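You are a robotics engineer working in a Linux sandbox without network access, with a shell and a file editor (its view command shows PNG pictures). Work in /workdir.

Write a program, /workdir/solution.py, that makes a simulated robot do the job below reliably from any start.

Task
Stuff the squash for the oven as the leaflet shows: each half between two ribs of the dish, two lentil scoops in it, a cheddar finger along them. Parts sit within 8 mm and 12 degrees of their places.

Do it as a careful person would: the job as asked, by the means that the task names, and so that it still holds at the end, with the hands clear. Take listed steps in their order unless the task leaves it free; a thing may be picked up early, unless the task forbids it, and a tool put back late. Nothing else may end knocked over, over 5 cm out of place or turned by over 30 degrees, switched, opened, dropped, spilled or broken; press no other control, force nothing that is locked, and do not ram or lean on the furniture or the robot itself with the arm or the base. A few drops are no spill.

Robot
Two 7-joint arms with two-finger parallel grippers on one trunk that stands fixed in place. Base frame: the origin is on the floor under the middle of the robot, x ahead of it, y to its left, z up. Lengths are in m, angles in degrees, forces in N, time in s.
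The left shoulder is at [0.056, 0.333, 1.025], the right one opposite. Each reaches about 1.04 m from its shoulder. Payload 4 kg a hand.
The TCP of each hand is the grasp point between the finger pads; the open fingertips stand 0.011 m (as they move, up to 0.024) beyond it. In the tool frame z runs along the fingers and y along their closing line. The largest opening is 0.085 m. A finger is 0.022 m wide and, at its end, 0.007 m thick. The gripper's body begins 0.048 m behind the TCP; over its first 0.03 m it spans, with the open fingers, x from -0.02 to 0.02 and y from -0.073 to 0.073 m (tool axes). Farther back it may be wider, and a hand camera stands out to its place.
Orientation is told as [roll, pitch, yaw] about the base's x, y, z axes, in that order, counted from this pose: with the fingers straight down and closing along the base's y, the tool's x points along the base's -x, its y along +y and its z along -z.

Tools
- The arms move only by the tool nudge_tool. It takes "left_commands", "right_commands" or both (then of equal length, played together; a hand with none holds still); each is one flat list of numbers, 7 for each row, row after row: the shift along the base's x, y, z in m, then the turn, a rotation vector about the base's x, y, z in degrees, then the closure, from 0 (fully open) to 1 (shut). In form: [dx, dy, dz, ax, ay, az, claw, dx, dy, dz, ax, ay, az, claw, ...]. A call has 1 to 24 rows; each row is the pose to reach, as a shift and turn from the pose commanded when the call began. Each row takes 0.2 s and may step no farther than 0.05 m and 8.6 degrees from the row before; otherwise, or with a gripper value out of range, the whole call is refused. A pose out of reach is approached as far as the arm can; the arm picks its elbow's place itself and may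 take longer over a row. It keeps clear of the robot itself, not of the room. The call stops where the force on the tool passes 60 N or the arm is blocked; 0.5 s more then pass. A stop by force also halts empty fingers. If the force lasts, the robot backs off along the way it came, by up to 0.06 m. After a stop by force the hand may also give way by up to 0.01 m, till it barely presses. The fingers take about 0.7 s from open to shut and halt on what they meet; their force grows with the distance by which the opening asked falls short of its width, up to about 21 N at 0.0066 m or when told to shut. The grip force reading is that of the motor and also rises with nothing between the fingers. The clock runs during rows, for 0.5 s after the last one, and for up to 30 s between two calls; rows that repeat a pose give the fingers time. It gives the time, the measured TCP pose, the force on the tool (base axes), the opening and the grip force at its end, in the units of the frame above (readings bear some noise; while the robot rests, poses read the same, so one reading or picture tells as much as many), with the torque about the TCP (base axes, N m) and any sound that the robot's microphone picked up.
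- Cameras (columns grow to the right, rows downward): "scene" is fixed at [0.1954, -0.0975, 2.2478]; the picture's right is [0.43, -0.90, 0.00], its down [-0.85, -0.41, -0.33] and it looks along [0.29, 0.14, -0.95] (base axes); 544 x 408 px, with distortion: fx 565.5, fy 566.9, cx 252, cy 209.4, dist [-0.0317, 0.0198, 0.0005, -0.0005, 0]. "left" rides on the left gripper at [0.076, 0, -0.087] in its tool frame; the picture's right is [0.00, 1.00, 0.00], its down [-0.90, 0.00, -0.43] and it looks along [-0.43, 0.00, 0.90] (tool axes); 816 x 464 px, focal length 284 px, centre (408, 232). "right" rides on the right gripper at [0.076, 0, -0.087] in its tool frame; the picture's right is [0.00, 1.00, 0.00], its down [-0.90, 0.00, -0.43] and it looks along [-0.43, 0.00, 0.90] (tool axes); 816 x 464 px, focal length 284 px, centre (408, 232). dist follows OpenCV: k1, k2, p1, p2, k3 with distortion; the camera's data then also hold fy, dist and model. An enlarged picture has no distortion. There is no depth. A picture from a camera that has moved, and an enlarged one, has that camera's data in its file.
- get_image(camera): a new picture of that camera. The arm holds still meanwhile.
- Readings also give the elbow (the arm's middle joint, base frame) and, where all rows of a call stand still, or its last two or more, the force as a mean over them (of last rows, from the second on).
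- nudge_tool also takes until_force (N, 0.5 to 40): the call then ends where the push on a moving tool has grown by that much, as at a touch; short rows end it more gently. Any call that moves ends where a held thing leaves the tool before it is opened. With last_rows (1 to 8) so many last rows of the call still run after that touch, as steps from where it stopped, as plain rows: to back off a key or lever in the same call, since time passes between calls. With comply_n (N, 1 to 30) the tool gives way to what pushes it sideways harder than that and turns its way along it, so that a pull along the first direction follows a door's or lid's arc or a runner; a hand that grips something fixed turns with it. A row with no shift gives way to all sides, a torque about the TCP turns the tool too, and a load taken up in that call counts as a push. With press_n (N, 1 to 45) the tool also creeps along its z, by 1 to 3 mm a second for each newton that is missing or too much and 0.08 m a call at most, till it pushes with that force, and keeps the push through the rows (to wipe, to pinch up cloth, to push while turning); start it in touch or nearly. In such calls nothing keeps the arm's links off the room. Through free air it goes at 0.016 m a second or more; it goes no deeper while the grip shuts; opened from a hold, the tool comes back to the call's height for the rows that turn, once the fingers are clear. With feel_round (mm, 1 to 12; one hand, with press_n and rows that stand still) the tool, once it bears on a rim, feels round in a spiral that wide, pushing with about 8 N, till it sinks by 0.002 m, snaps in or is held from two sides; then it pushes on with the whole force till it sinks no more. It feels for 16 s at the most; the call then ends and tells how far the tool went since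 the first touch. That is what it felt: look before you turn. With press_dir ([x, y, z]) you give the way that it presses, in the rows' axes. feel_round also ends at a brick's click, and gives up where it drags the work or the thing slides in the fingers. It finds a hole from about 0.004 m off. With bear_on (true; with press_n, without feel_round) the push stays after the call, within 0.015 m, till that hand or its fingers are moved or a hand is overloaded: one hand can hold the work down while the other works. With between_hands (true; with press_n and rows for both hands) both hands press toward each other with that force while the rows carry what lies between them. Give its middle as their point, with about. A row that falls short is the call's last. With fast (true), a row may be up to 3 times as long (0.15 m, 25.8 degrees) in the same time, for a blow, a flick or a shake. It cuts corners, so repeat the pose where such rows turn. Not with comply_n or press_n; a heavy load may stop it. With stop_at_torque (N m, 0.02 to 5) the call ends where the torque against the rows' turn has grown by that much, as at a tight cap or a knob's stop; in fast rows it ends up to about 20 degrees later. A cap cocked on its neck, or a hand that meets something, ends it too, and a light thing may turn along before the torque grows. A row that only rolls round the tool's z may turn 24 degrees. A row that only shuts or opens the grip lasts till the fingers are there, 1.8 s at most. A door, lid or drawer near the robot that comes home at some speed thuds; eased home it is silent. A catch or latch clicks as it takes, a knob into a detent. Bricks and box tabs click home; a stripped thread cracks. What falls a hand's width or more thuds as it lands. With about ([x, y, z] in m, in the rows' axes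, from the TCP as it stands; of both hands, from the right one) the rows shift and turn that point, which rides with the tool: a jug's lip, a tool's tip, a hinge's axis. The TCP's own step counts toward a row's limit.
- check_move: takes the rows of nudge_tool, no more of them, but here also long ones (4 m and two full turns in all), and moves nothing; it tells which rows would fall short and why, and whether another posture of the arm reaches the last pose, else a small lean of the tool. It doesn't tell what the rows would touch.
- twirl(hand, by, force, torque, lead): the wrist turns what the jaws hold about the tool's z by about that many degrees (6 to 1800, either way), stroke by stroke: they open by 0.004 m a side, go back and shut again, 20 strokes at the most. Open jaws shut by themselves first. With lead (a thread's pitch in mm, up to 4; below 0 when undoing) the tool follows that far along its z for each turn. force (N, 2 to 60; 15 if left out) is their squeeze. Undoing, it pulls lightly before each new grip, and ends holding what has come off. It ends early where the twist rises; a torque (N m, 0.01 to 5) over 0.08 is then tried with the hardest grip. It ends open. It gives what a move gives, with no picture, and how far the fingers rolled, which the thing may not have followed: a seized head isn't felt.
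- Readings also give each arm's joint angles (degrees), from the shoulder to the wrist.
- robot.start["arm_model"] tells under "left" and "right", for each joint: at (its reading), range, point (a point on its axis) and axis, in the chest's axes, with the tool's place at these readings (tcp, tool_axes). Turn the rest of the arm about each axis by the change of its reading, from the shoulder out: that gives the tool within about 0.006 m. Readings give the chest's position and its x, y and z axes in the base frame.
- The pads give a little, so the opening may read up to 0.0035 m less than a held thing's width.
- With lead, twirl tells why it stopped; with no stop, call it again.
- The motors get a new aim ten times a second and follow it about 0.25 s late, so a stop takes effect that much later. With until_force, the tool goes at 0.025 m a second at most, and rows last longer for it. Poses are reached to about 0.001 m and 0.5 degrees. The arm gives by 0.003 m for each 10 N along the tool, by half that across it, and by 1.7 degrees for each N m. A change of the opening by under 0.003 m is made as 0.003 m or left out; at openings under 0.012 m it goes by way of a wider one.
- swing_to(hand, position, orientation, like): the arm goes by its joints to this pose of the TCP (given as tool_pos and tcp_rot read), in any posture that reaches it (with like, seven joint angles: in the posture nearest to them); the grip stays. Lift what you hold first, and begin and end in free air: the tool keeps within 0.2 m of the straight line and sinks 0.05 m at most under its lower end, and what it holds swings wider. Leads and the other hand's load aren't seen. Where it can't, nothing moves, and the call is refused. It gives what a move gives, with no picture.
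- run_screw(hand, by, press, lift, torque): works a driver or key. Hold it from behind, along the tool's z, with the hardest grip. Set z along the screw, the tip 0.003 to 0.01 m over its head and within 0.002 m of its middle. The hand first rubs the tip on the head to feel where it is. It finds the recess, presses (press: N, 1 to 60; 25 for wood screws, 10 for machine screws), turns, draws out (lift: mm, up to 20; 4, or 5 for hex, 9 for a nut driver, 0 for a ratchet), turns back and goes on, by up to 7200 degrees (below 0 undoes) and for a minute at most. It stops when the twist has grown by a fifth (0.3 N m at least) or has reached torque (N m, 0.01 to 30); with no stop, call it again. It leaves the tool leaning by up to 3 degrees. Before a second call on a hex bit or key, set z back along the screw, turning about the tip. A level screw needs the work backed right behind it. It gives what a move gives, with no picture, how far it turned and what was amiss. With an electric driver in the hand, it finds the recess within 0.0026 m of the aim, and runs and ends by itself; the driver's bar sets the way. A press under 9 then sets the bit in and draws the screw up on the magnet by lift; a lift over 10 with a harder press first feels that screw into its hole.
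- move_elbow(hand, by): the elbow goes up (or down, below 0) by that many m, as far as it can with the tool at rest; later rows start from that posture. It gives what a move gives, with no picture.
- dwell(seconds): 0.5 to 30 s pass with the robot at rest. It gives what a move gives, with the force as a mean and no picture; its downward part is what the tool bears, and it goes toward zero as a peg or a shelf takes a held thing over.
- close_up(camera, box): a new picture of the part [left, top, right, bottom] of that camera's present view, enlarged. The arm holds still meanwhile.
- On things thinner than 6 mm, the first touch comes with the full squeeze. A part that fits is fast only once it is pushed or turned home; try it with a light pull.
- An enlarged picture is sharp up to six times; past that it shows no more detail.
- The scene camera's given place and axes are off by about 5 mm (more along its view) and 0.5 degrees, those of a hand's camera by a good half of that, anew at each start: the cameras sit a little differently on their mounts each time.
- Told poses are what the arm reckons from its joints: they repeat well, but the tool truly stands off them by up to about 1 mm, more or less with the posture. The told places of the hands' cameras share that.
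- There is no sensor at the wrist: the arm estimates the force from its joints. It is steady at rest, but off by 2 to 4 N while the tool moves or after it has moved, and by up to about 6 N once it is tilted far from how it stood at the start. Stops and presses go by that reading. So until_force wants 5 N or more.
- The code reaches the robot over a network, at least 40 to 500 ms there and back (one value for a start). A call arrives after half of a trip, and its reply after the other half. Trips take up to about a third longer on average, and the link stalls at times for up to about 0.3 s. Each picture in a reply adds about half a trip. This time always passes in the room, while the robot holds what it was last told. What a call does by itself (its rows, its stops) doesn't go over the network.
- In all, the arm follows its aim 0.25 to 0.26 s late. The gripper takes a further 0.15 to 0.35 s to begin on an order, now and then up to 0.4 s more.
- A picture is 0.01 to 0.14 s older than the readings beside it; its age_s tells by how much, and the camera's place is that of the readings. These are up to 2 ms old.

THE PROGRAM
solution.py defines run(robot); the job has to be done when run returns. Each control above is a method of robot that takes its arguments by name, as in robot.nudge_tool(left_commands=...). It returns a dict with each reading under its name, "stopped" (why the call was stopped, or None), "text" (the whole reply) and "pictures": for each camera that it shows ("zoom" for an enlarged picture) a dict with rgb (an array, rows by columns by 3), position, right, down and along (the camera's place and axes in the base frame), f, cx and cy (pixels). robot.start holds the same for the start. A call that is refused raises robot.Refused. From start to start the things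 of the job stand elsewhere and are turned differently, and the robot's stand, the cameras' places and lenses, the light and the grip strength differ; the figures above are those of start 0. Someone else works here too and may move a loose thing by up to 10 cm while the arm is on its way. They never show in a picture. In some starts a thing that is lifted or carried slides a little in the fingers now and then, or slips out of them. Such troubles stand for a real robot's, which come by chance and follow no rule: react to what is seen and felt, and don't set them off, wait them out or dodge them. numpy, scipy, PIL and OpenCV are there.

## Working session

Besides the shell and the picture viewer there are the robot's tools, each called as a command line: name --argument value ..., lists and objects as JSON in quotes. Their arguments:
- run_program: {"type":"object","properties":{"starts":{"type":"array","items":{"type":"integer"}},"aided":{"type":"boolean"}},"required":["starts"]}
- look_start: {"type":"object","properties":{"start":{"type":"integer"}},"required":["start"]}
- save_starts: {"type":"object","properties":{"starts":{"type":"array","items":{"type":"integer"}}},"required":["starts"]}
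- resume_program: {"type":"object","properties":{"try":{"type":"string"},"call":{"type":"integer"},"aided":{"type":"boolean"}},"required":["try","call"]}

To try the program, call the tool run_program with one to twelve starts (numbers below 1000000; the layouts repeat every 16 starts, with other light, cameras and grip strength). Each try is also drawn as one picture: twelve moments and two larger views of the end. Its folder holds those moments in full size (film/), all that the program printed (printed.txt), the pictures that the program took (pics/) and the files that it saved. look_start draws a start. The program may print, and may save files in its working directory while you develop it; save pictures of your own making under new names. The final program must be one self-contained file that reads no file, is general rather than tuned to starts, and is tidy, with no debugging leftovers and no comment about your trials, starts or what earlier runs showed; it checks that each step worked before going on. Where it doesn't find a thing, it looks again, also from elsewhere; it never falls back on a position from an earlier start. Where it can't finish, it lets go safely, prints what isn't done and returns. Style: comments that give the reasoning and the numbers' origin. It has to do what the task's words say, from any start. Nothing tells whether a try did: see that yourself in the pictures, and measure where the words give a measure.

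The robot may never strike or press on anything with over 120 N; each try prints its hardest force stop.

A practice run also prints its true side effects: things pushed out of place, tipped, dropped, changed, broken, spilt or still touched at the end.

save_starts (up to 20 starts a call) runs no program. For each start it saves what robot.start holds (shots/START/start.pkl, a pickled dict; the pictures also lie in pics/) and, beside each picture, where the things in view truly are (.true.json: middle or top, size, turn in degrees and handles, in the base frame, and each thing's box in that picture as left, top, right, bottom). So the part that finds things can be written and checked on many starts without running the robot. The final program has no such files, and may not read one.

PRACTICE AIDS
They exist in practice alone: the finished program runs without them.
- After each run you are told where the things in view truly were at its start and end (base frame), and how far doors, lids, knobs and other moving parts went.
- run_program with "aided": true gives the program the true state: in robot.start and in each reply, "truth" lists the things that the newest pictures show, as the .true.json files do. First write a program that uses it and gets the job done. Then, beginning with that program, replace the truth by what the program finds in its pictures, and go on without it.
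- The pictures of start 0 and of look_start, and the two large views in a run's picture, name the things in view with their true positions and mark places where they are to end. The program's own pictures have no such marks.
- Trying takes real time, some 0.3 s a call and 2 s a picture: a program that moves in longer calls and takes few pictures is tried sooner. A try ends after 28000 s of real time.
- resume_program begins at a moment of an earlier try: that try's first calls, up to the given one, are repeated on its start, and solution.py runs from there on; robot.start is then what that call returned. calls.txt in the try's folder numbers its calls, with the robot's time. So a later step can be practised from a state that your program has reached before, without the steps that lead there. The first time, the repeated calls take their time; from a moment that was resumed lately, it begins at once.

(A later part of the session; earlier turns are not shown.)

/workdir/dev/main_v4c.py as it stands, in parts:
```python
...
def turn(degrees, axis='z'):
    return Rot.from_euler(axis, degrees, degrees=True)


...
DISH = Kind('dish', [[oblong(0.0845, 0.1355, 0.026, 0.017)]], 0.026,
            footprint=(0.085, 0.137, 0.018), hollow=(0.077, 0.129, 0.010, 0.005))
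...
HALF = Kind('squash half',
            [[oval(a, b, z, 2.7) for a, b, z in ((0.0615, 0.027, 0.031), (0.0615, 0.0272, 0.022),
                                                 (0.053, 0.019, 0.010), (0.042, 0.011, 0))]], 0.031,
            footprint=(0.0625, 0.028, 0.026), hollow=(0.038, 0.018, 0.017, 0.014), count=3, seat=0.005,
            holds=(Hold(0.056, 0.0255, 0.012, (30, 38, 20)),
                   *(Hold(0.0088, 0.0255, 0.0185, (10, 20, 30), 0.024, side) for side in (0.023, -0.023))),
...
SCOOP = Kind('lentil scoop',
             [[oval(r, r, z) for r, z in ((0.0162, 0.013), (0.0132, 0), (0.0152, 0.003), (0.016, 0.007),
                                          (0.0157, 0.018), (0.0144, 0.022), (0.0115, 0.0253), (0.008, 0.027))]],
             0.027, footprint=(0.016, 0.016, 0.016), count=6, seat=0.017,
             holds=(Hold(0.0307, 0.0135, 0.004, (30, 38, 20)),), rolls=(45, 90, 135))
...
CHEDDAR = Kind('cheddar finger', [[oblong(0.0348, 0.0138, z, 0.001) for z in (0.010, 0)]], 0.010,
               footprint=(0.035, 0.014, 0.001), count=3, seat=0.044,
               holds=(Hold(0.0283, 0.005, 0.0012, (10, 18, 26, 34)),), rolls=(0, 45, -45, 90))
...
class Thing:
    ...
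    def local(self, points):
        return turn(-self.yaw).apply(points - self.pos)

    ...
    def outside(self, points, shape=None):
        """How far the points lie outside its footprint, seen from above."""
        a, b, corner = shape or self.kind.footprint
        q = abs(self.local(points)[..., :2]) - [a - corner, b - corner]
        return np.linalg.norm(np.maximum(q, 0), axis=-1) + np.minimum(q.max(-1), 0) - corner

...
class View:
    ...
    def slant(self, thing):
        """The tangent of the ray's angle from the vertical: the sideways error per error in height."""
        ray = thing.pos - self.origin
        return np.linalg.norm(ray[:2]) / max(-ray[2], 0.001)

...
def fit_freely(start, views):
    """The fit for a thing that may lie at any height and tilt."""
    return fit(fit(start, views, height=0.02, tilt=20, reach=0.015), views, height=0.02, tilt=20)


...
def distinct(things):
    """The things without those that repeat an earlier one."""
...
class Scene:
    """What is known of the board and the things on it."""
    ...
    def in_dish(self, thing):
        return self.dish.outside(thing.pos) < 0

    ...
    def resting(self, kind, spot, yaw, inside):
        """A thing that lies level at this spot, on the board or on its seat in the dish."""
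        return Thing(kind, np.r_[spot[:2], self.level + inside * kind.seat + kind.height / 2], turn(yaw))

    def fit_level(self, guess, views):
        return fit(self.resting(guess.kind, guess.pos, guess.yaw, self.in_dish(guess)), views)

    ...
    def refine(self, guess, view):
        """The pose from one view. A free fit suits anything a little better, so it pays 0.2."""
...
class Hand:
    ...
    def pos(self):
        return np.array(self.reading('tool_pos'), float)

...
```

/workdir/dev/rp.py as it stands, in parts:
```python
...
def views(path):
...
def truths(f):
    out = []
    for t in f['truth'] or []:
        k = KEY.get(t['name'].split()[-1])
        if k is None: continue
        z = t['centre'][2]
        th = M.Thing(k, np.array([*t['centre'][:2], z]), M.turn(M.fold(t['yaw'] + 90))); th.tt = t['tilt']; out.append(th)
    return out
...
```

```bash
cd /workdir && cat dev/unaided.py; echo ------; cat /tmp/t.py; echo ------; cat dev/log.py; echo ------; cat dev/rp.py; echo -----; cat dev/replay.py; ls runs | tail -70
```

```text
"""Views from the pics/ folder of an unaided try"""
import sys,glob,json; sys.path.insert(0,'/workdir/dev')
from rp import *
def load(run):
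    s,c=np.sin(np.radians(25.5)),np.cos(np.radians(25.5)); A=np.array([[0,1,0],[-c,0,-s],[-s,0,c]])
    class R: start={}
    H={k:Hand(R,k) for k in('left','right')}; done=set(); out={}
    for f in sorted(glob.glob('/workdir/runs/%s/pics/*.json'%run))[3:]:
        p=json.load(open(f)); p['rgb']=cv2.imread(f[:-4]+'png')[...,::-1].copy(); n,side=f.split('/')[-1][:-5].split('_'); h=H[side]
        rot=Rot.from_matrix(np.array([p['right'],p['down'],p['along']]).T@A); pos=p['position']-rot.apply(CAMERA)
        h.reply={side+'_tool_pos':pos,side+'_tcp_rot':(rot*DOWN.inv()).as_euler('xyz',degrees=True),side+'_finger_gap':0.085}
        if side not in done:
            h.picture=lambda: p
            if h.calibrate(): done.add(side)
        out[int(n)]=(lambda h=h,p=p,reply=h.reply:(setattr(h,'reply',reply),h.view(p))[1],p)
    return out
if __name__=='__main__':
    V=load('036_start2707'); sc=Scene(); sc.level=0.7605
    fm=lambda t:'%s %s t%.0f m%.2f'%(t.kind.name[-5:],(t.pos*1000).round(1),t.tilt,t.match)
    for over,sl in ((266,(274,276,278)),(286,(293,295,297)),(321,(328,330,332))):
        sc.locate_dish(V[over][0]()); sc.level=0.7605; vs=[]
        for n in sl:
            vs.append(V[n][0]()); sc.update(vs[-1])
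        sc.things=distinct([sc.examine(t,vs) for t in sc.things if sc.in_dish(t)])
        print(over,[fm(t) for t in sc.things],sc.stage().name,[fm(p) for p in sc.open_places(SCOOP)])
    ims=[crop(V[n][1]['rgb'],V[n][0](),[0.594,-0.082,0.79],0.07,330) for n in (264,278,293,300,302,304,306,308)]
    save(mosaic(ims,4))
------
import sys; sys.path.insert(0,'/workdir/dev')
from unaided import *
np.set_printoptions(suppress=True)
V=load('036_start2707'); C={}
def v(n):
    if n not in C: C[n]=V[n][0]()
    return C[n]
fm=lambda t:'%s %s y%.1f t%.0f m%.2f sl%.2f'%(t.kind.name[-5:],(t.pos*1000).round(1),t.yaw,t.tilt,t.match,t.slant)
for level in (0.7595,0.7605,0.7615):
    sc=Scene(); sc.locate_dish(v(15)); sc.level=level; print('level',level)
    for over,sides,sl,extra in ((266,(268,272),(274,276,278),(280,)),(286,(288,291),(293,295,297),(300,))):
        sc.locate_dish(v(over)); vs=[]; sc.things=[t for t in sc.things if sc.in_dish(t)]
        for n in sides: sc.update(v(n))
        for n in sl: vs.append(v(n)); sc.update(vs[-1])
        sc.things=distinct([sc.examine(t,vs) if sc.in_dish(t) else t for t in sc.things])
        print(over,fm(sc.dish),[fm(t) for t in sc.things if t.kind is HALF or t.tilt>5],sc.stage().name)
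        for n in extra: sc.update(v(n))
    t=min(sc.of(HALF),key=lambda t:t.pos[1]); print(fm(t),fm(sc.examine(t,[v(n) for n in (300,302,304,306)])))
------


# ---------------------------------------------------------------- development only
import pickle, time, traceback
_LOG = {'out': [], 'lines': [], 'n': 0, 't': 0}
def _fmt(w):
    if isinstance(w, Thing):
        s = '<%s %.1f %.1f %.1f y%.1f t%.0f m%.2f s%.2f' % (w.kind.name.split()[-1][:5], *(w.pos * 1000), w.yaw, w.tilt, w.match, w.seen)
        T = [t for t in _LOG.get('truth') or [] if w.kind.name.split()[-1] in t['name'] and 'plate' not in t['name']]
        if T:
            t = min(T, key=lambda t: np.linalg.norm(np.array(t['centre'][:2]) - w.pos[:2]))
            d = 1000 * (w.pos - t['centre'])
            s += ' err %.1f %.1f %.1f' % tuple(d) + ('' if w.kind is SCOOP else ' %.1f' % fold(w.yaw - t['yaw'] - 90)) + (' TILT%d' % t['tilt'] if t['tilt'] > 2 else '')
        return s + '>'
    if isinstance(w, Grasp): return '[%s h%.0f l%.0f>%.0f w%.1f o%.0f %s off%s]' % (w.hand.side, w.heading, w.lean, w.end_lean, w.width * 1000, w.opening * 1000, 'direct' if w.direct else 'ASIDE', _fmt(w.offset))
    if isinstance(w, np.ndarray): return str(np.round(w * (1000 if abs(w).max() < 2 else 1), 1).tolist())
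    if isinstance(w, (tuple, list)): return ' '.join(_fmt(x) for x in w if not isinstance(x, View))
    return ('%.4g' % w) if isinstance(w, float) else str(w)
def note(*words):
    _LOG['lines'].append('%d %.0fs ' % (_LOG['n'], _LOG['t']) + ' '.join(_fmt(w) for w in words))
def _wrap(cls, name, after):
    f = getattr(cls, name)
    def g(s, *a, **k):
        r = f(s, *a, **k); after(s, r, *a, **k); return r
    setattr(cls, name, g)
_wrap(Hand, 'play', lambda s, r, poses, **k: r or note('stopped', s.side, str(s.reply['stopped'])[:60], s.reading('wrist_force'), poses[-1][0] - s.pos, np.array(s.reading('joint angles'))))
_wrap(Hand, 'take_hold', lambda s, r, w: note('grip' if r else 'NOGRIP', w, s.opening, s.reading('finger_gap'), s.reading('finger_force')))
_wrap(Hand, 'calibrate', lambda s, r: note('calibrate', s.side, r, s.mount - CAMERA, s.white.round()))
_wrap(Cook, 'survey', lambda s, r, again: note('survey', again, s.scene.dish, *s.scene.things))
_wrap(Cook, 'inspect', lambda s, r, t: note('inspect', r[0]))
_wrap(Cook, 'plan', lambda s, r, t, p: note('plan' if r else 'NOPLAN', r))
_wrap(Cook, 'pick', lambda s, r, t, p: note('picked', r[1]) if r else note('NOPICK'))
_wrap(Cook, 'deliver', lambda s, r, g, h, p: r or note('NODELIVER'))
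_wrap(Cook, 'lay_aside', lambda s, r, g, h: note('LAID', g.hand.pos))
_wrap(Cook, 'transfer', lambda s, r, t, p: note('done' if r else 'TROUBLE', *[x for x in s.scene.things if r and x.off(p) < 0.03]))
_wrap(Scene, 'examine', lambda s, r, g, v: (r.tilt > 3 or r.match < 0.7) and note('examined', r))
class _Log:
    def __init__(s, robot):
        s.r = robot; s.start = robot.start; s.Refused = robot.Refused
        _LOG['out'].append(dict({k: v for k, v in robot.start.items() if k != 'pictures'}, call='start', args={}))
    def __getattr__(s, k):
        f = getattr(s.r, k)
        def g(**kw):
            r = f(**kw); q = dict(r); q['call'] = k; q['args'] = kw; _LOG['out'].append(q)
            _LOG['n'] += 1; _LOG['t'] = r.get('time', _LOG['t'])
            if r.get('pictures'): _LOG['truth'] = r.get('truth')
            if k == 'swing_to': note('SWING')
            return {a: b for a, b in r.items() if a != 'truth'}
        return g
_run = run
def run(robot):
    try: _run(_Log(robot))
    except Exception:
        note(traceback.format_exc()); print(traceback.format_exc()[-600:])
    finally:
        pickle.dump(_LOG['out'], open('out.pkl', 'wb')); open('log.txt', 'w').write('\n'.join(_LOG['lines']) + '\n')
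        T = {}
        for r in _LOG['out'][-12:]:
            for t in r.get('truth') or []: T[tuple(t['centre'])] = t['tilt'] if t['name'].split()[-1] in ('half', 'scoop', 'finger') else 0
        print('calls', _LOG['n'], 'troubles', sum('TROUBLE' in l for l in _LOG['lines']), 'drops', _LOG.get('drops', 0), 'max tilt', max(T.values(), default=None))
------
"""replay helpers: build Views from an out.pkl with the program's own code"""
import sys, os, pickle; sys.path.insert(0,'/workdir/dev')
import numpy as np, cv2
from util import save, mosaic
import main as M
from main import *
class FakeRobot:
    def __init__(s, start): s.start = start
def views(path):
    o = pickle.load(open(path, 'rb')); fr = FakeRobot(o[0]); hands = {s: M.Hand(fr, s) for s in ('left', 'right')}
    out = []; done = set()
    for n, r in enumerate(o):
        if 'left_tool_pos' in r:
            for h in hands.values(): h.reply = r
        if r['call'] == 'get_image':
            side = r['args']['camera']
            if side not in hands: continue
            h = hands[side]; pic = r['pictures'][side]
            if side not in done:
                h.picture = lambda pic=pic: pic
                if h.calibrate(): done.add(side); h.white = h.white * eval(os.environ.get('WB', '1'))
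            pos, rot = h.pos, h.rot
            out.append(dict(n=n, side=side, pic=pic, mk=(lambda h=h, pic=pic, reply=h.reply: (setattr(h, 'reply', reply), h.view(pic))[1]), pos=pos, rot=rot, gap=h.reading('finger_gap'), force=h.reading('finger_force'), truth=r.get('truth')))
    return out
KEY = {'half': M.HALF, 'scoop': M.SCOOP, 'finger': M.CHEDDAR, 'dish': M.DISH}
def truths(f):
    out = []
    for t in f['truth'] or []:
        k = KEY.get(t['name'].split()[-1])
        if k is None: continue
        z = t['centre'][2]
        th = M.Thing(k, np.array([*t['centre'][:2], z]), M.turn(M.fold(t['yaw'] + 90))); th.tt = t['tilt']; out.append(th)
    return out
def draw(im, view, thing, col=(0, 255, 0), S=1):
    for cloud in thing.kind.clouds:
        uv = (view.project(thing.at(cloud)) + 0.5) * S - 0.5
        cv2.polylines(im, [cv2.convexHull(np.round(uv * 16).astype(np.int32))], True, col, 1, cv2.LINE_AA, shift=4)
def crop(im, view, pos, r=0.07, size=400):
    c = view.project(np.asarray(pos)[None])[0]; h = max(r * view.f / view.depth(np.asarray(pos)[None])[0], 10)
    A = np.array([[size / 2 / h, 0, size / 2 - c[0] * size / 2 / h], [0, size / 2 / h, size / 2 - c[1] * size / 2 / h]])
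    return cv2.warpAffine(im, A, (size, size), flags=cv2.INTER_CUBIC)
-----
"""replay.py run call : feeds the recorded replies to the run's own solution.py up to a call, leaves `cook`"""
import sys,pickle,numpy as np
def replay(run,n,src=None):
    O=pickle.load(open('/workdir/runs/%s/out.pkl'%run,'rb'))
    code=open(src or '/workdir/runs/%s/solution.py'%run).read().split('# ---------------------------------------------------------------- development only')[0]
    import types; m=types.ModuleType('sol'); sys.modules['sol']=m; exec(code,m.__dict__)
    class Stop(Exception): pass
    class R:
        start=O[0]; Refused=RuntimeError; i=0
        def __getattr__(s,k):
            def g(**kw):
                if R.i>=n: raise Stop
                R.i+=1; r=dict(O[R.i]); assert r['call']==k,(R.i,k,r['call'])
                if k=='nudge_tool':
                    key=[a for a in kw if a.endswith('commands')][0]
                    if len(r['args'][key])!=len(kw[key]) or abs(r['args'][key][-1]-kw[key][-1])>0.05: r['stopped']=r['stopped'] or 'FAKE DROP'
                return r
            return g
    cook=m.Cook(R())
    try: cook.work()
    except Stop: pass
    return m,cook,O
020_start44
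021_start48
021_start49
021_start50
021_start51
021_start52
021_start53
022_start41
022_start42
022_start44
022_start45
023_start54
023_start55
023_start56
023_start57
023_start58
023_start59
024_start60
024_start61
024_start62
024_start63
024_start70
024_start71
024_start72
024_start73
024_start74
024_start75
030_start1010
030_start1011
030_start1033
030_start1052
030_start1062
030_start1066
030_start1067
030_start1075
030_start1080
030_start1085
030_start1091
030_start1096
031_start0
032_start0
032_start1075
032_start54
032_start9
033_start1075
033_start54
033_start9
034_start76
034_start77
034_start78
034_start79
035_start1075
035_start1080
035_start80
035_start81
035_start82
035_start83
036_start2000
036_start2101
036_start2202
036_start2303
036_start2404
036_start2505
036_start2606
036_start2707
036_start2808
036_start2909
036_start3010
036_start3111
037_start2707
```

```bash
cd /workdir && nproc && ls runs/*/out.pkl | wc -l && grep -l "examined <scoop" runs/*/log.txt | wc -l && grep -h "examined <scoop" runs/0[23]*/log.txt | head -120
```

```text
2
107
21
580 963s examined <scoop 640.4 45.0 791.6 y71.7 t86 m0.96 s1.00 err 1.4 0.0 -0.4 TILT88>
588 972s examined <scoop 640.5 45.1 791.3 y70.8 t85 m0.89 s0.99 err 1.5 0.1 -0.7 TILT88>
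613 1012s examined <scoop 640.1 43.4 793.0 y72.5 t85 m0.94 s1.00 err 1.1 -1.6 1.0 TILT88>
621 1021s examined <scoop 640.4 43.3 792.8 y71.3 t84 m0.91 s0.97 err 1.4 -1.7 0.8 TILT88>
646 1058s examined <scoop 640.9 43.7 791.9 y85.2 t87 m0.95 s1.00 err 0.9 -0.3 -0.1 TILT88>
654 1068s examined <scoop 640.9 43.8 791.7 y82.7 t86 m0.89 s1.00 err 0.9 -0.2 -0.3 TILT88>
679 1107s examined <scoop 640.8 42.9 793.0 y85.2 t86 m0.95 s1.00 err 0.8 -1.1 1.0 TILT88>
687 1117s examined <scoop 641.1 42.9 792.5 y82.7 t83 m0.91 s0.98 err 1.1 -1.1 0.5 TILT88>
709 1151s examined <scoop 640.7 43.6 791.2 y83.6 t86 m0.95 s1.00 err 0.7 -0.4 -0.8 TILT88>
717 1161s examined <scoop 640.9 43.7 791.6 y84.1 t85 m0.88 s1.00 err 0.9 -0.3 -0.4 TILT88>
757 1233s examined <scoop 675.3 244.8 773.5 y15.4 t85 m1.00 s1.00 err 1.3 -0.2 -1.5 TILT88>
130 245s examined <scoop 631.4 -74.6 799.5 y-10.6 t58 m0.96 s1.00 err 0.4 -0.6 0.5 TILT59>
138 256s examined <scoop 632.5 -75.2 798.4 y-25.4 t58 m0.96 s0.96 err 1.5 -1.2 -0.6 TILT59>
224 436s examined <scoop 642.1 -35.1 792.3 y10.0 t86 m0.75 s1.00 err 0.1 -1.1 0.3 TILT88>
232 447s examined <scoop 642.3 -35.0 792.2 y10.2 t88 m0.78 s1.00 err 0.3 -1.0 0.2 TILT88>
269 534s examined <scoop 668.9 -212.4 774.6 y-78.3 t85 m0.99 s1.00 err -0.1 0.6 -0.4 TILT88>
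336 659s examined <scoop 626.1 49.9 790.3 y-1.5 t0 m0.66 s1.00 err 1.1 -1.1 0.3>
336 659s examined <scoop 657.9 48.8 790.4 y30.5 t0 m0.67 s1.00 err 0.9 -1.2 0.4>
346 680s examined <scoop 658.7 -189.6 774.3 y-9.6 t87 m0.98 s1.00 err -0.3 0.4 -0.7 TILT88>
373 737s examined <scoop 626.1 49.8 790.4 y19.0 t0 m0.67 s1.00 err 1.1 -1.2 0.4>
373 737s examined <scoop 658.0 48.8 790.4 y3.9 t0 m0.64 s1.00 err 1.0 -1.2 0.4>
397 784s examined <scoop 658.1 48.5 790.4 y30.0 t0 m0.67 s1.00 err 1.1 -1.5 0.4>
397 784s examined <scoop 626.1 49.6 790.3 y23.8 t0 m0.67 s1.00 err 1.1 -1.4 0.3>
397 784s examined <scoop 672.9 -52.1 809.6 y69.6 t21 m0.89 s1.00 err 0.9 -1.1 0.6>
405 796s examined <scoop 673.6 -51.8 806.2 y37.5 t11 m0.83 s0.93 err 1.6 -0.8 -2.8>
427 841s examined <scoop 626.1 49.9 790.3 y41.4 t0 m0.68 s1.00 err 1.1 -1.1 0.3>
427 841s examined <scoop 658.1 48.9 790.4 y19.7 t0 m0.67 s1.00 err 1.1 -1.1 0.4>
427 841s examined <scoop 633.1 -32.1 792.3 y-61.7 t90 m0.91 s1.00 err 0.1 -0.1 -0.7 TILT88>
435 853s examined <scoop 634.7 -32.2 792.2 y-66.1 t79 m0.87 s0.99 err 1.7 -0.2 -0.8 TILT88>
453 890s examined <scoop 626.2 49.7 790.3 y10.6 t0 m0.68 s1.00 err 1.2 -1.3 0.3>
453 890s examined <scoop 658.1 48.7 790.4 y20.3 t0 m0.66 s1.00 err 1.1 -1.3 0.4>
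453 890s examined <scoop 633.1 -32.3 792.3 y-61.1 t90 m0.92 s1.00 err 0.1 -0.3 -0.7 TILT88>
461 902s examined <scoop 634.6 -32.1 792.3 y-63.3 t79 m0.87 s0.99 err 1.6 -0.1 -0.7 TILT88>
479 939s examined <scoop 626.0 49.9 790.3 y14.5 t0 m0.69 s1.00 err 1.0 -1.1 0.3>
479 939s examined <scoop 658.0 48.8 790.4 y21.8 t0 m0.65 s1.00 err 1.0 -1.2 0.4>
479 939s examined <scoop 632.9 -32.2 793.0 y-61.0 t91 m0.89 s1.00 err -0.1 -0.2 -0.0 TILT88>
487 950s examined <scoop 634.6 -32.2 792.4 y-61.9 t78 m0.87 s0.97 err 1.6 -0.2 -0.6 TILT88>
513 1002s examined <scoop 626.1 49.9 790.3 y12.0 t0 m0.68 s1.00 err 1.1 -1.1 0.3>
513 1002s examined <scoop 658.0 48.8 790.5 y28.6 t0 m0.67 s1.00 err 1.0 -1.2 0.5>
513 1002s examined <scoop 633.6 -30.9 792.9 y-63.2 t89 m0.91 s1.00 err 0.6 0.1 0.9 TILT88>
521 1014s examined <scoop 635.0 -31.0 791.9 y-63.2 t78 m0.85 s1.00 err 2.0 0.0 -0.1 TILT88>
547 1064s examined <scoop 625.9 49.7 790.4 y11.1 t0 m0.70 s1.00 err 0.9 -1.3 0.4>
547 1064s examined <scoop 657.8 48.7 790.4 y41.2 t0 m0.68 s1.00 err 0.8 -1.3 0.4>
547 1064s examined <scoop 632.9 -30.4 792.0 y-66.1 t88 m0.92 s1.00 err -0.1 -0.4 -0.0 TILT88>
555 1076s examined <scoop 634.2 -30.4 791.9 y-71.9 t80 m0.85 s0.99 err 1.2 -0.4 -0.1 TILT88>
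582 1130s examined <scoop 626.1 49.8 790.4 y11.0 t0 m0.66 s1.00 err 1.1 -1.2 0.4>
582 1130s examined <scoop 658.1 48.9 790.4 y30.4 t0 m0.68 s1.00 err 1.1 -1.1 0.4>
582 1130s examined <scoop 630.8 -30.8 792.2 y-85.4 t87 m0.93 s1.00 err 0.8 -0.8 0.2 TILT88>
590 1142s examined <scoop 631.6 -31.1 792.6 y-80.5 t84 m0.88 s1.00 err 1.6 -1.1 0.6 TILT88>
618 1198s examined <scoop 625.9 49.8 790.3 y16.0 t0 m0.68 s1.00 err 0.9 -1.2 0.3>
618 1198s examined <scoop 657.9 48.8 790.4 y57.5 t0 m0.67 s1.00 err 0.9 -1.2 0.4>
618 1198s examined <scoop 630.7 -31.4 792.7 y-82.8 t88 m0.95 s1.00 err 0.7 -0.4 0.7 TILT88>
640 1235s examined <scoop 630.4 -29.8 792.2 y-83.3 t88 m0.91 s1.00 err 0.4 1.2 0.2 TILT88>
640 1235s examined <scoop 625.3 51.2 790.6 y29.4 t0 m0.68 s1.00 err 0.3 0.2 0.6>
640 1235s examined <scoop 657.3 50.4 790.5 y58.2 t0 m0.68 s1.00 err 0.3 0.4 0.5>
129 270s examined <scoop 757.6 8.2 781.2 y-14.2 t79 m0.85 s1.00 err 1.6 -0.8 0.2 TILT88>
137 282s examined <scoop 756.3 5.8 781.0 y-20.8 t86 m0.87 s1.00 err 0.3 -3.2 0.0 TILT88>
179 390s examined <scoop 618.3 -152.5 775.1 y-70.3 t81 m0.96 s1.00 err 1.3 0.5 0.1 TILT88>
231 500s examined <scoop 756.8 97.6 781.2 y26.6 t87 m0.72 s1.00 err 1.8 -0.4 0.2 TILT88>
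239 514s examined <scoop 756.8 97.4 781.2 y26.3 t83 m0.85 s1.00 err 1.8 -0.6 0.2 TILT88>
265 570s examined <scoop 757.4 97.0 781.0 y23.0 t83 m0.81 s1.00 err 1.4 -2.0 1.0 TILT88>
273 583s examined <scoop 756.8 97.5 781.6 y23.9 t84 m0.85 s1.00 err 0.8 -1.5 1.6 TILT88>
299 635s examined <scoop 757.3 98.0 780.3 y27.5 t80 m0.76 s1.00 err 1.3 -1.0 0.3 TILT88>
307 649s examined <scoop 756.9 98.3 780.6 y19.9 t83 m0.87 s1.00 err 0.9 -0.7 0.6 TILT88>
333 704s examined <scoop 757.2 97.4 780.8 y21.5 t86 m0.77 s1.00 err 1.2 -1.6 0.8 TILT88>
341 718s examined <scoop 757.1 97.5 780.8 y21.8 t84 m0.85 s1.00 err 1.1 -1.5 0.8 TILT88>
366 770s examined <scoop 757.2 98.2 780.5 y24.7 t80 m0.78 s1.00 err 1.2 -0.8 0.5 TILT88>
403 842s examined <scoop 757.3 97.1 780.6 y17.0 t81 m0.89 s1.00 err 1.3 -1.9 0.6 TILT88>
403 842s examined <scoop 706.9 -31.3 793.0 y13.7 t86 m0.90 s1.00 err -0.1 -0.3 1.0 TILT88>
411 855s examined <scoop 707.2 -31.3 793.1 y12.4 t85 m0.85 s1.00 err 0.2 -0.3 1.1 TILT88>
439 926s examined <scoop 757.7 98.4 779.9 y21.0 t80 m0.81 s1.00 err 1.7 -0.6 -0.1 TILT88>
508 1062s examined <scoop 757.6 97.1 780.4 y25.4 t80 m0.89 s1.00 err 1.6 -1.9 0.4 TILT88>
508 1062s examined <scoop 747.6 6.8 780.4 y25.5 t166 m0.78 s1.00 err 2.6 -0.2 -0.6 TILT162>
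516 1076s examined <scoop 746.7 7.4 780.3 y-40.1 t174 m0.82 s1.00 err 1.7 0.4 -0.7 TILT162>
541 1133s examined <scoop 757.2 97.1 781.2 y19.3 t84 m0.80 s1.00 err 1.2 -1.9 1.2 TILT88>
541 1133s examined <scoop 742.8 7.6 785.0 y82.8 t166 m0.75 s1.00 err 1.8 -0.4 4.0 TILT160>
541 1133s examined <scoop 757.4 97.0 780.7 y22.1 t80 m0.85 s1.00 err 1.4 -2.0 0.7 TILT88>
549 1147s examined <scoop 742.9 7.2 780.3 y-18.4 t170 m0.78 s1.00 err 1.9 -0.8 -0.7 TILT160>
578 1214s examined <scoop 757.2 97.2 780.6 y25.7 t81 m0.91 s1.00 err 1.2 -1.8 0.6 TILT88>
588 1237s examined <scoop 703.1 -113.5 774.6 y-1.9 t180 m0.85 s1.00 err 1.1 -0.5 1.6 TILT180>
613 1301s examined <scoop 757.5 97.2 780.7 y19.3 t82 m0.79 s1.00 err 1.5 -1.8 0.7 TILT88>
613 1301s examined <scoop 757.5 97.1 780.5 y21.9 t80 m0.86 s1.00 err 1.5 -1.9 0.5 TILT88>
623 1324s examined <scoop 678.6 -155.6 775.3 y-88.8 t86 m1.00 s1.00 err 0.6 0.4 0.3 TILT88>
649 1379s examined <scoop 757.2 97.1 781.1 y20.3 t83 m0.82 s1.00 err 1.2 -1.9 1.1 TILT88>
683 1448s examined <scoop 757.7 97.4 780.2 y22.3 t81 m0.87 s1.00 err 1.7 -1.6 0.2 TILT88>
729 1541s examined <scoop 757.2 97.0 780.9 y20.6 t82 m0.76 s1.00 err 1.2 -2.0 0.9 TILT88>
729 1541s examined <scoop 757.2 96.8 780.8 y15.7 t80 m0.86 s1.00 err 1.2 -2.2 0.8 TILT88>
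751 1584s examined <scoop 758.0 100.1 781.3 y-77.3 t66 m0.86 s1.00 err 2.0 1.1 1.3 TILT88>
751 1584s examined <scoop 671.7 48.4 790.8 y-2.2 t0 m0.66 s1.00 err 0.7 0.4 0.8>
751 1584s examined <scoop 715.9 -33.0 787.0 y13.1 t16 m0.78 s1.00 err 1.9 -1.0 -3.0>
200 378s examined <scoop 706.0 -93.6 781.7 y61.5 t58 m0.82 s1.00 err 2.0 -1.6 1.7 TILT88>
208 389s examined <scoop 705.4 -91.2 779.9 y-8.7 t83 m0.83 s1.00 err 1.4 0.8 -0.1 TILT88>
234 451s examined <scoop 647.4 170.2 778.1 y43.5 t21 m0.87 s0.67 err 0.4 -0.8 0.1>
242 462s examined <scoop 648.3 171.5 774.5 y-40.0 t10 m0.78 s1.00 err 1.3 0.5 -3.5>
258 490s examined <scoop 648.0 167.8 774.1 y9.7 t15 m0.94 s1.00 err 1.0 -3.2 -3.9>
285 542s examined <scoop 648.7 167.6 773.4 y-71.0 t14 m0.98 s1.00 err 1.7 -3.4 -4.6>
293 554s examined <scoop 646.9 169.3 774.7 y-41.6 t6 m0.78 s1.00 err -0.1 -1.7 -3.3>
321 608s examined <scoop 647.6 168.4 774.0 y-65.3 t16 m0.97 s1.00 err 1.6 -3.6 -4.0>
329 620s examined <scoop 646.4 171.0 778.9 y20.4 t7 m0.79 s1.00 err 0.4 -1.0 0.9>
356 674s examined <scoop 648.9 168.2 774.3 y-83.2 t17 m0.94 s1.00 err 2.9 -3.8 -3.7>
364 686s examined <scoop 647.0 170.6 774.6 y-56.3 t5 m0.79 s1.00 err 1.0 -1.4 -3.4>
446 864s examined <scoop 662.6 18.7 774.6 y2.7 t180 m1.00 s1.00 err 0.6 -0.3 1.6 TILT180>
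480 932s examined <scoop 659.8 132.2 775.0 y-86.4 t88 m0.90 s1.00 err 0.8 -0.8 0.0 TILT88>
518 1010s examined <scoop 584.1 104.2 775.2 y-13.9 t89 m0.98 s1.00 err 1.1 0.2 0.2 TILT88>
543 1064s examined <scoop 762.9 241.7 790.6 y-5.7 t0 m0.68 s0.53 err 1.9 -0.3 0.6>
622 1224s examined <scoop 758.6 275.1 782.3 y-54.6 t139 m0.76 s0.74 err 6.6 2.1 -7.7>
622 1224s examined <scoop 773.5 240.8 770.9 y49.8 t72 m0.65 s0.59 err 12.5 -1.2 -19.1>
630 1234s examined <scoop 755.1 273.8 787.2 y75.2 t35 m0.73 s0.90 err 3.1 0.8 -2.8>
662 1305s examined <scoop 762.5 241.6 790.5 y-1.3 t0 m0.69 s0.55 err 1.5 -0.4 0.5>
114 218s examined <scoop 622.5 -75.3 798.0 y-5.9 t51 m0.99 s1.00 err 0.5 -1.3 -1.0 TILT54>
122 229s examined <scoop 623.0 -75.4 798.2 y-37.6 t53 m0.94 s0.97 err 1.0 -1.4 -0.8 TILT54>
209 412s examined <scoop 644.3 7.9 802.5 y14.7 t37 m0.90 s1.00 err 1.3 -0.1 -0.5 TILT45>
217 424s examined <scoop 644.6 7.7 802.2 y28.1 t34 m0.91 s0.95 err 1.6 -0.3 -0.8 TILT45>
243 488s examined <scoop 659.3 173.3 802.3 y-52.7 t36 m0.88 s1.00 err 0.3 0.3 0.3 TILT34>
251 501s examined <scoop 659.4 173.1 801.8 y68.1 t34 m0.95 s0.96 err 0.4 0.1 -0.2 TILT34>
320 646s examined <scoop 631.2 -30.4 791.3 y-6.4 t87 m0.86 s1.00 err 1.2 -0.4 -0.7 TILT88>
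328 658s examined <scoop 631.6 -29.7 792.3 y-4.2 t84 m0.85 s1.00 err 1.6 0.3 0.3 TILT88>
362 727s examined <scoop 626.2 -195.3 774.6 y4.9 t87 m0.99 s1.00 err 0.2 -0.3 -0.4 TILT88>
450 902s examined <scoop 628.9 51.0 790.5 y12.5 t0 m0.68 s1.00 err 0.9 -1.0 0.5>
450 902s examined <scoop 661.9 49.9 790.5 y-2.6 t0 m0.68 s1.00 err 1.9 -1.1 0.5>
```

```bash
cd /workdir && cat > dev/tiltstat.py <<'EOF'
"""level against free fits for scoops in the dish, with the truth"""
import sys,glob,re,pickle; sys.path.insert(0,'/workdir/dev')
from rp import *
cv2.setNumThreads(1)
part=int(sys.argv[1]); rng=np.random.default_rng(part)
runs=sorted(glob.glob('/workdir/runs/*/log.txt'))[::-1][part::2]
rows=[]
for lg in runs:
    run=lg.split('/')[-2]
    try: F=views(lg.replace('log.txt','out.pkl'))
    except Exception as e: print(run,'skip',e); continue
    for line in open(lg):
        m=re.match(r'(\d+) \d+s (survey|inspect) ',line)
        if not m or '<scoop' not in line: continue
        n=int(m[1]); prev=[f for f in F if f['n']<=n]
        fs=prev[-3:] if m[2]=='survey' else prev[-4:]
        if len(fs)<3 or any(abs(f['pos'][2]-0.86)>0.01 or f['gap']<0.08 for f in fs): continue
        T={}
        for f in fs:
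            for t in truths(f): T[(t.kind.name,*np.round(t.pos,2))]=t
        T=distinct(list(T.values()))
        dish=[t for t in T if t.kind is DISH]
        if not dish: continue
        sc=Scene(); sc.dish=dish[0]; sc.area=dish[0]
        V=None
        for t in T:
            if t.kind is not SCOOP or not sc.in_dish(t): continue
            if any(c.kind is CHEDDAR and c.outside(t.pos)<0.008 for c in T): continue
            V=V or [f['mk']() for f in fs]
            if min(v.slant(t) for v in V)>0.45: continue
            sc.level=0.76+rng.normal(0,0.0008)
            vs=sorted(V,key=lambda v:v.slant(t))[:4]; vs=vs[:1]+[v for v in vs[1:] if v.slant(t)<0.8]
            guess=sc.refine(sc.resting(SCOOP,t.pos+rng.normal(0,0.001,3),0,True),vs[0])
            lev=sc.fit_level(guess,vs)
            starts=[replace(guess,rot=turn(y)*turn(r,'x')) for y in range(0,360,45) for r in SCOOP.rolls]
            free=max((fit_freely(s,vs) for s in starts),key=lambda x:x.snug)
            half=min([h for h in T if h.kind is HALF],key=t.off,default=None)
            rows.append(dict(run=run,n=n,what=m[2],tt=t.tt,tz=t.pos[2],tpos=t.pos,loc=half.local(t.pos) if half else None,nv=len(vs),level=sc.level,
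                 lm=lev.match,ls=lev.snug,lpos=lev.pos,fm=free.match,fs=free.snug,ft=free.tilt,fpos=free.pos,fb=free.bottom,
                 hl=half.local(lev.pos) if half else None))
    print(run,len(rows),flush=True)
    pickle.dump(rows,open('/tmp/tilt%d.pkl'%part,'wb'))
EOF
(OMP_NUM_THREADS=1 python3 dev/tiltstat.py 0 > /tmp/ts0.txt 2>&1 &  OMP_NUM_THREADS=1 python3 dev/tiltstat.py 1 > /tmp/ts1.txt 2>&1 & sleep 540; tail -n 3 /tmp/ts0.txt /tmp/ts1.txt)
```

```text
==> /tmp/ts0.txt <==
010_start1 skip [Errno 2] No such file or directory: '/workdir/runs/010_start1/out.pkl'
008_start5 skip [Errno 2] No such file or directory: '/workdir/runs/008_start5/out.pkl'
007_start1 skip [Errno 2] No such file or directory: '/workdir/runs/007_start1/out.pkl'

==> /tmp/ts1.txt <==
011_start15 skip [Errno 2] No such file or directory: '/workdir/runs/011_start15/out.pkl'
009_start1 skip [Errno 2] No such file or directory: '/workdir/runs/009_start1/out.pkl'
008_start1 skip [Errno 2] No such file or directory: '/workdir/runs/008_start1/out.pkl'
```

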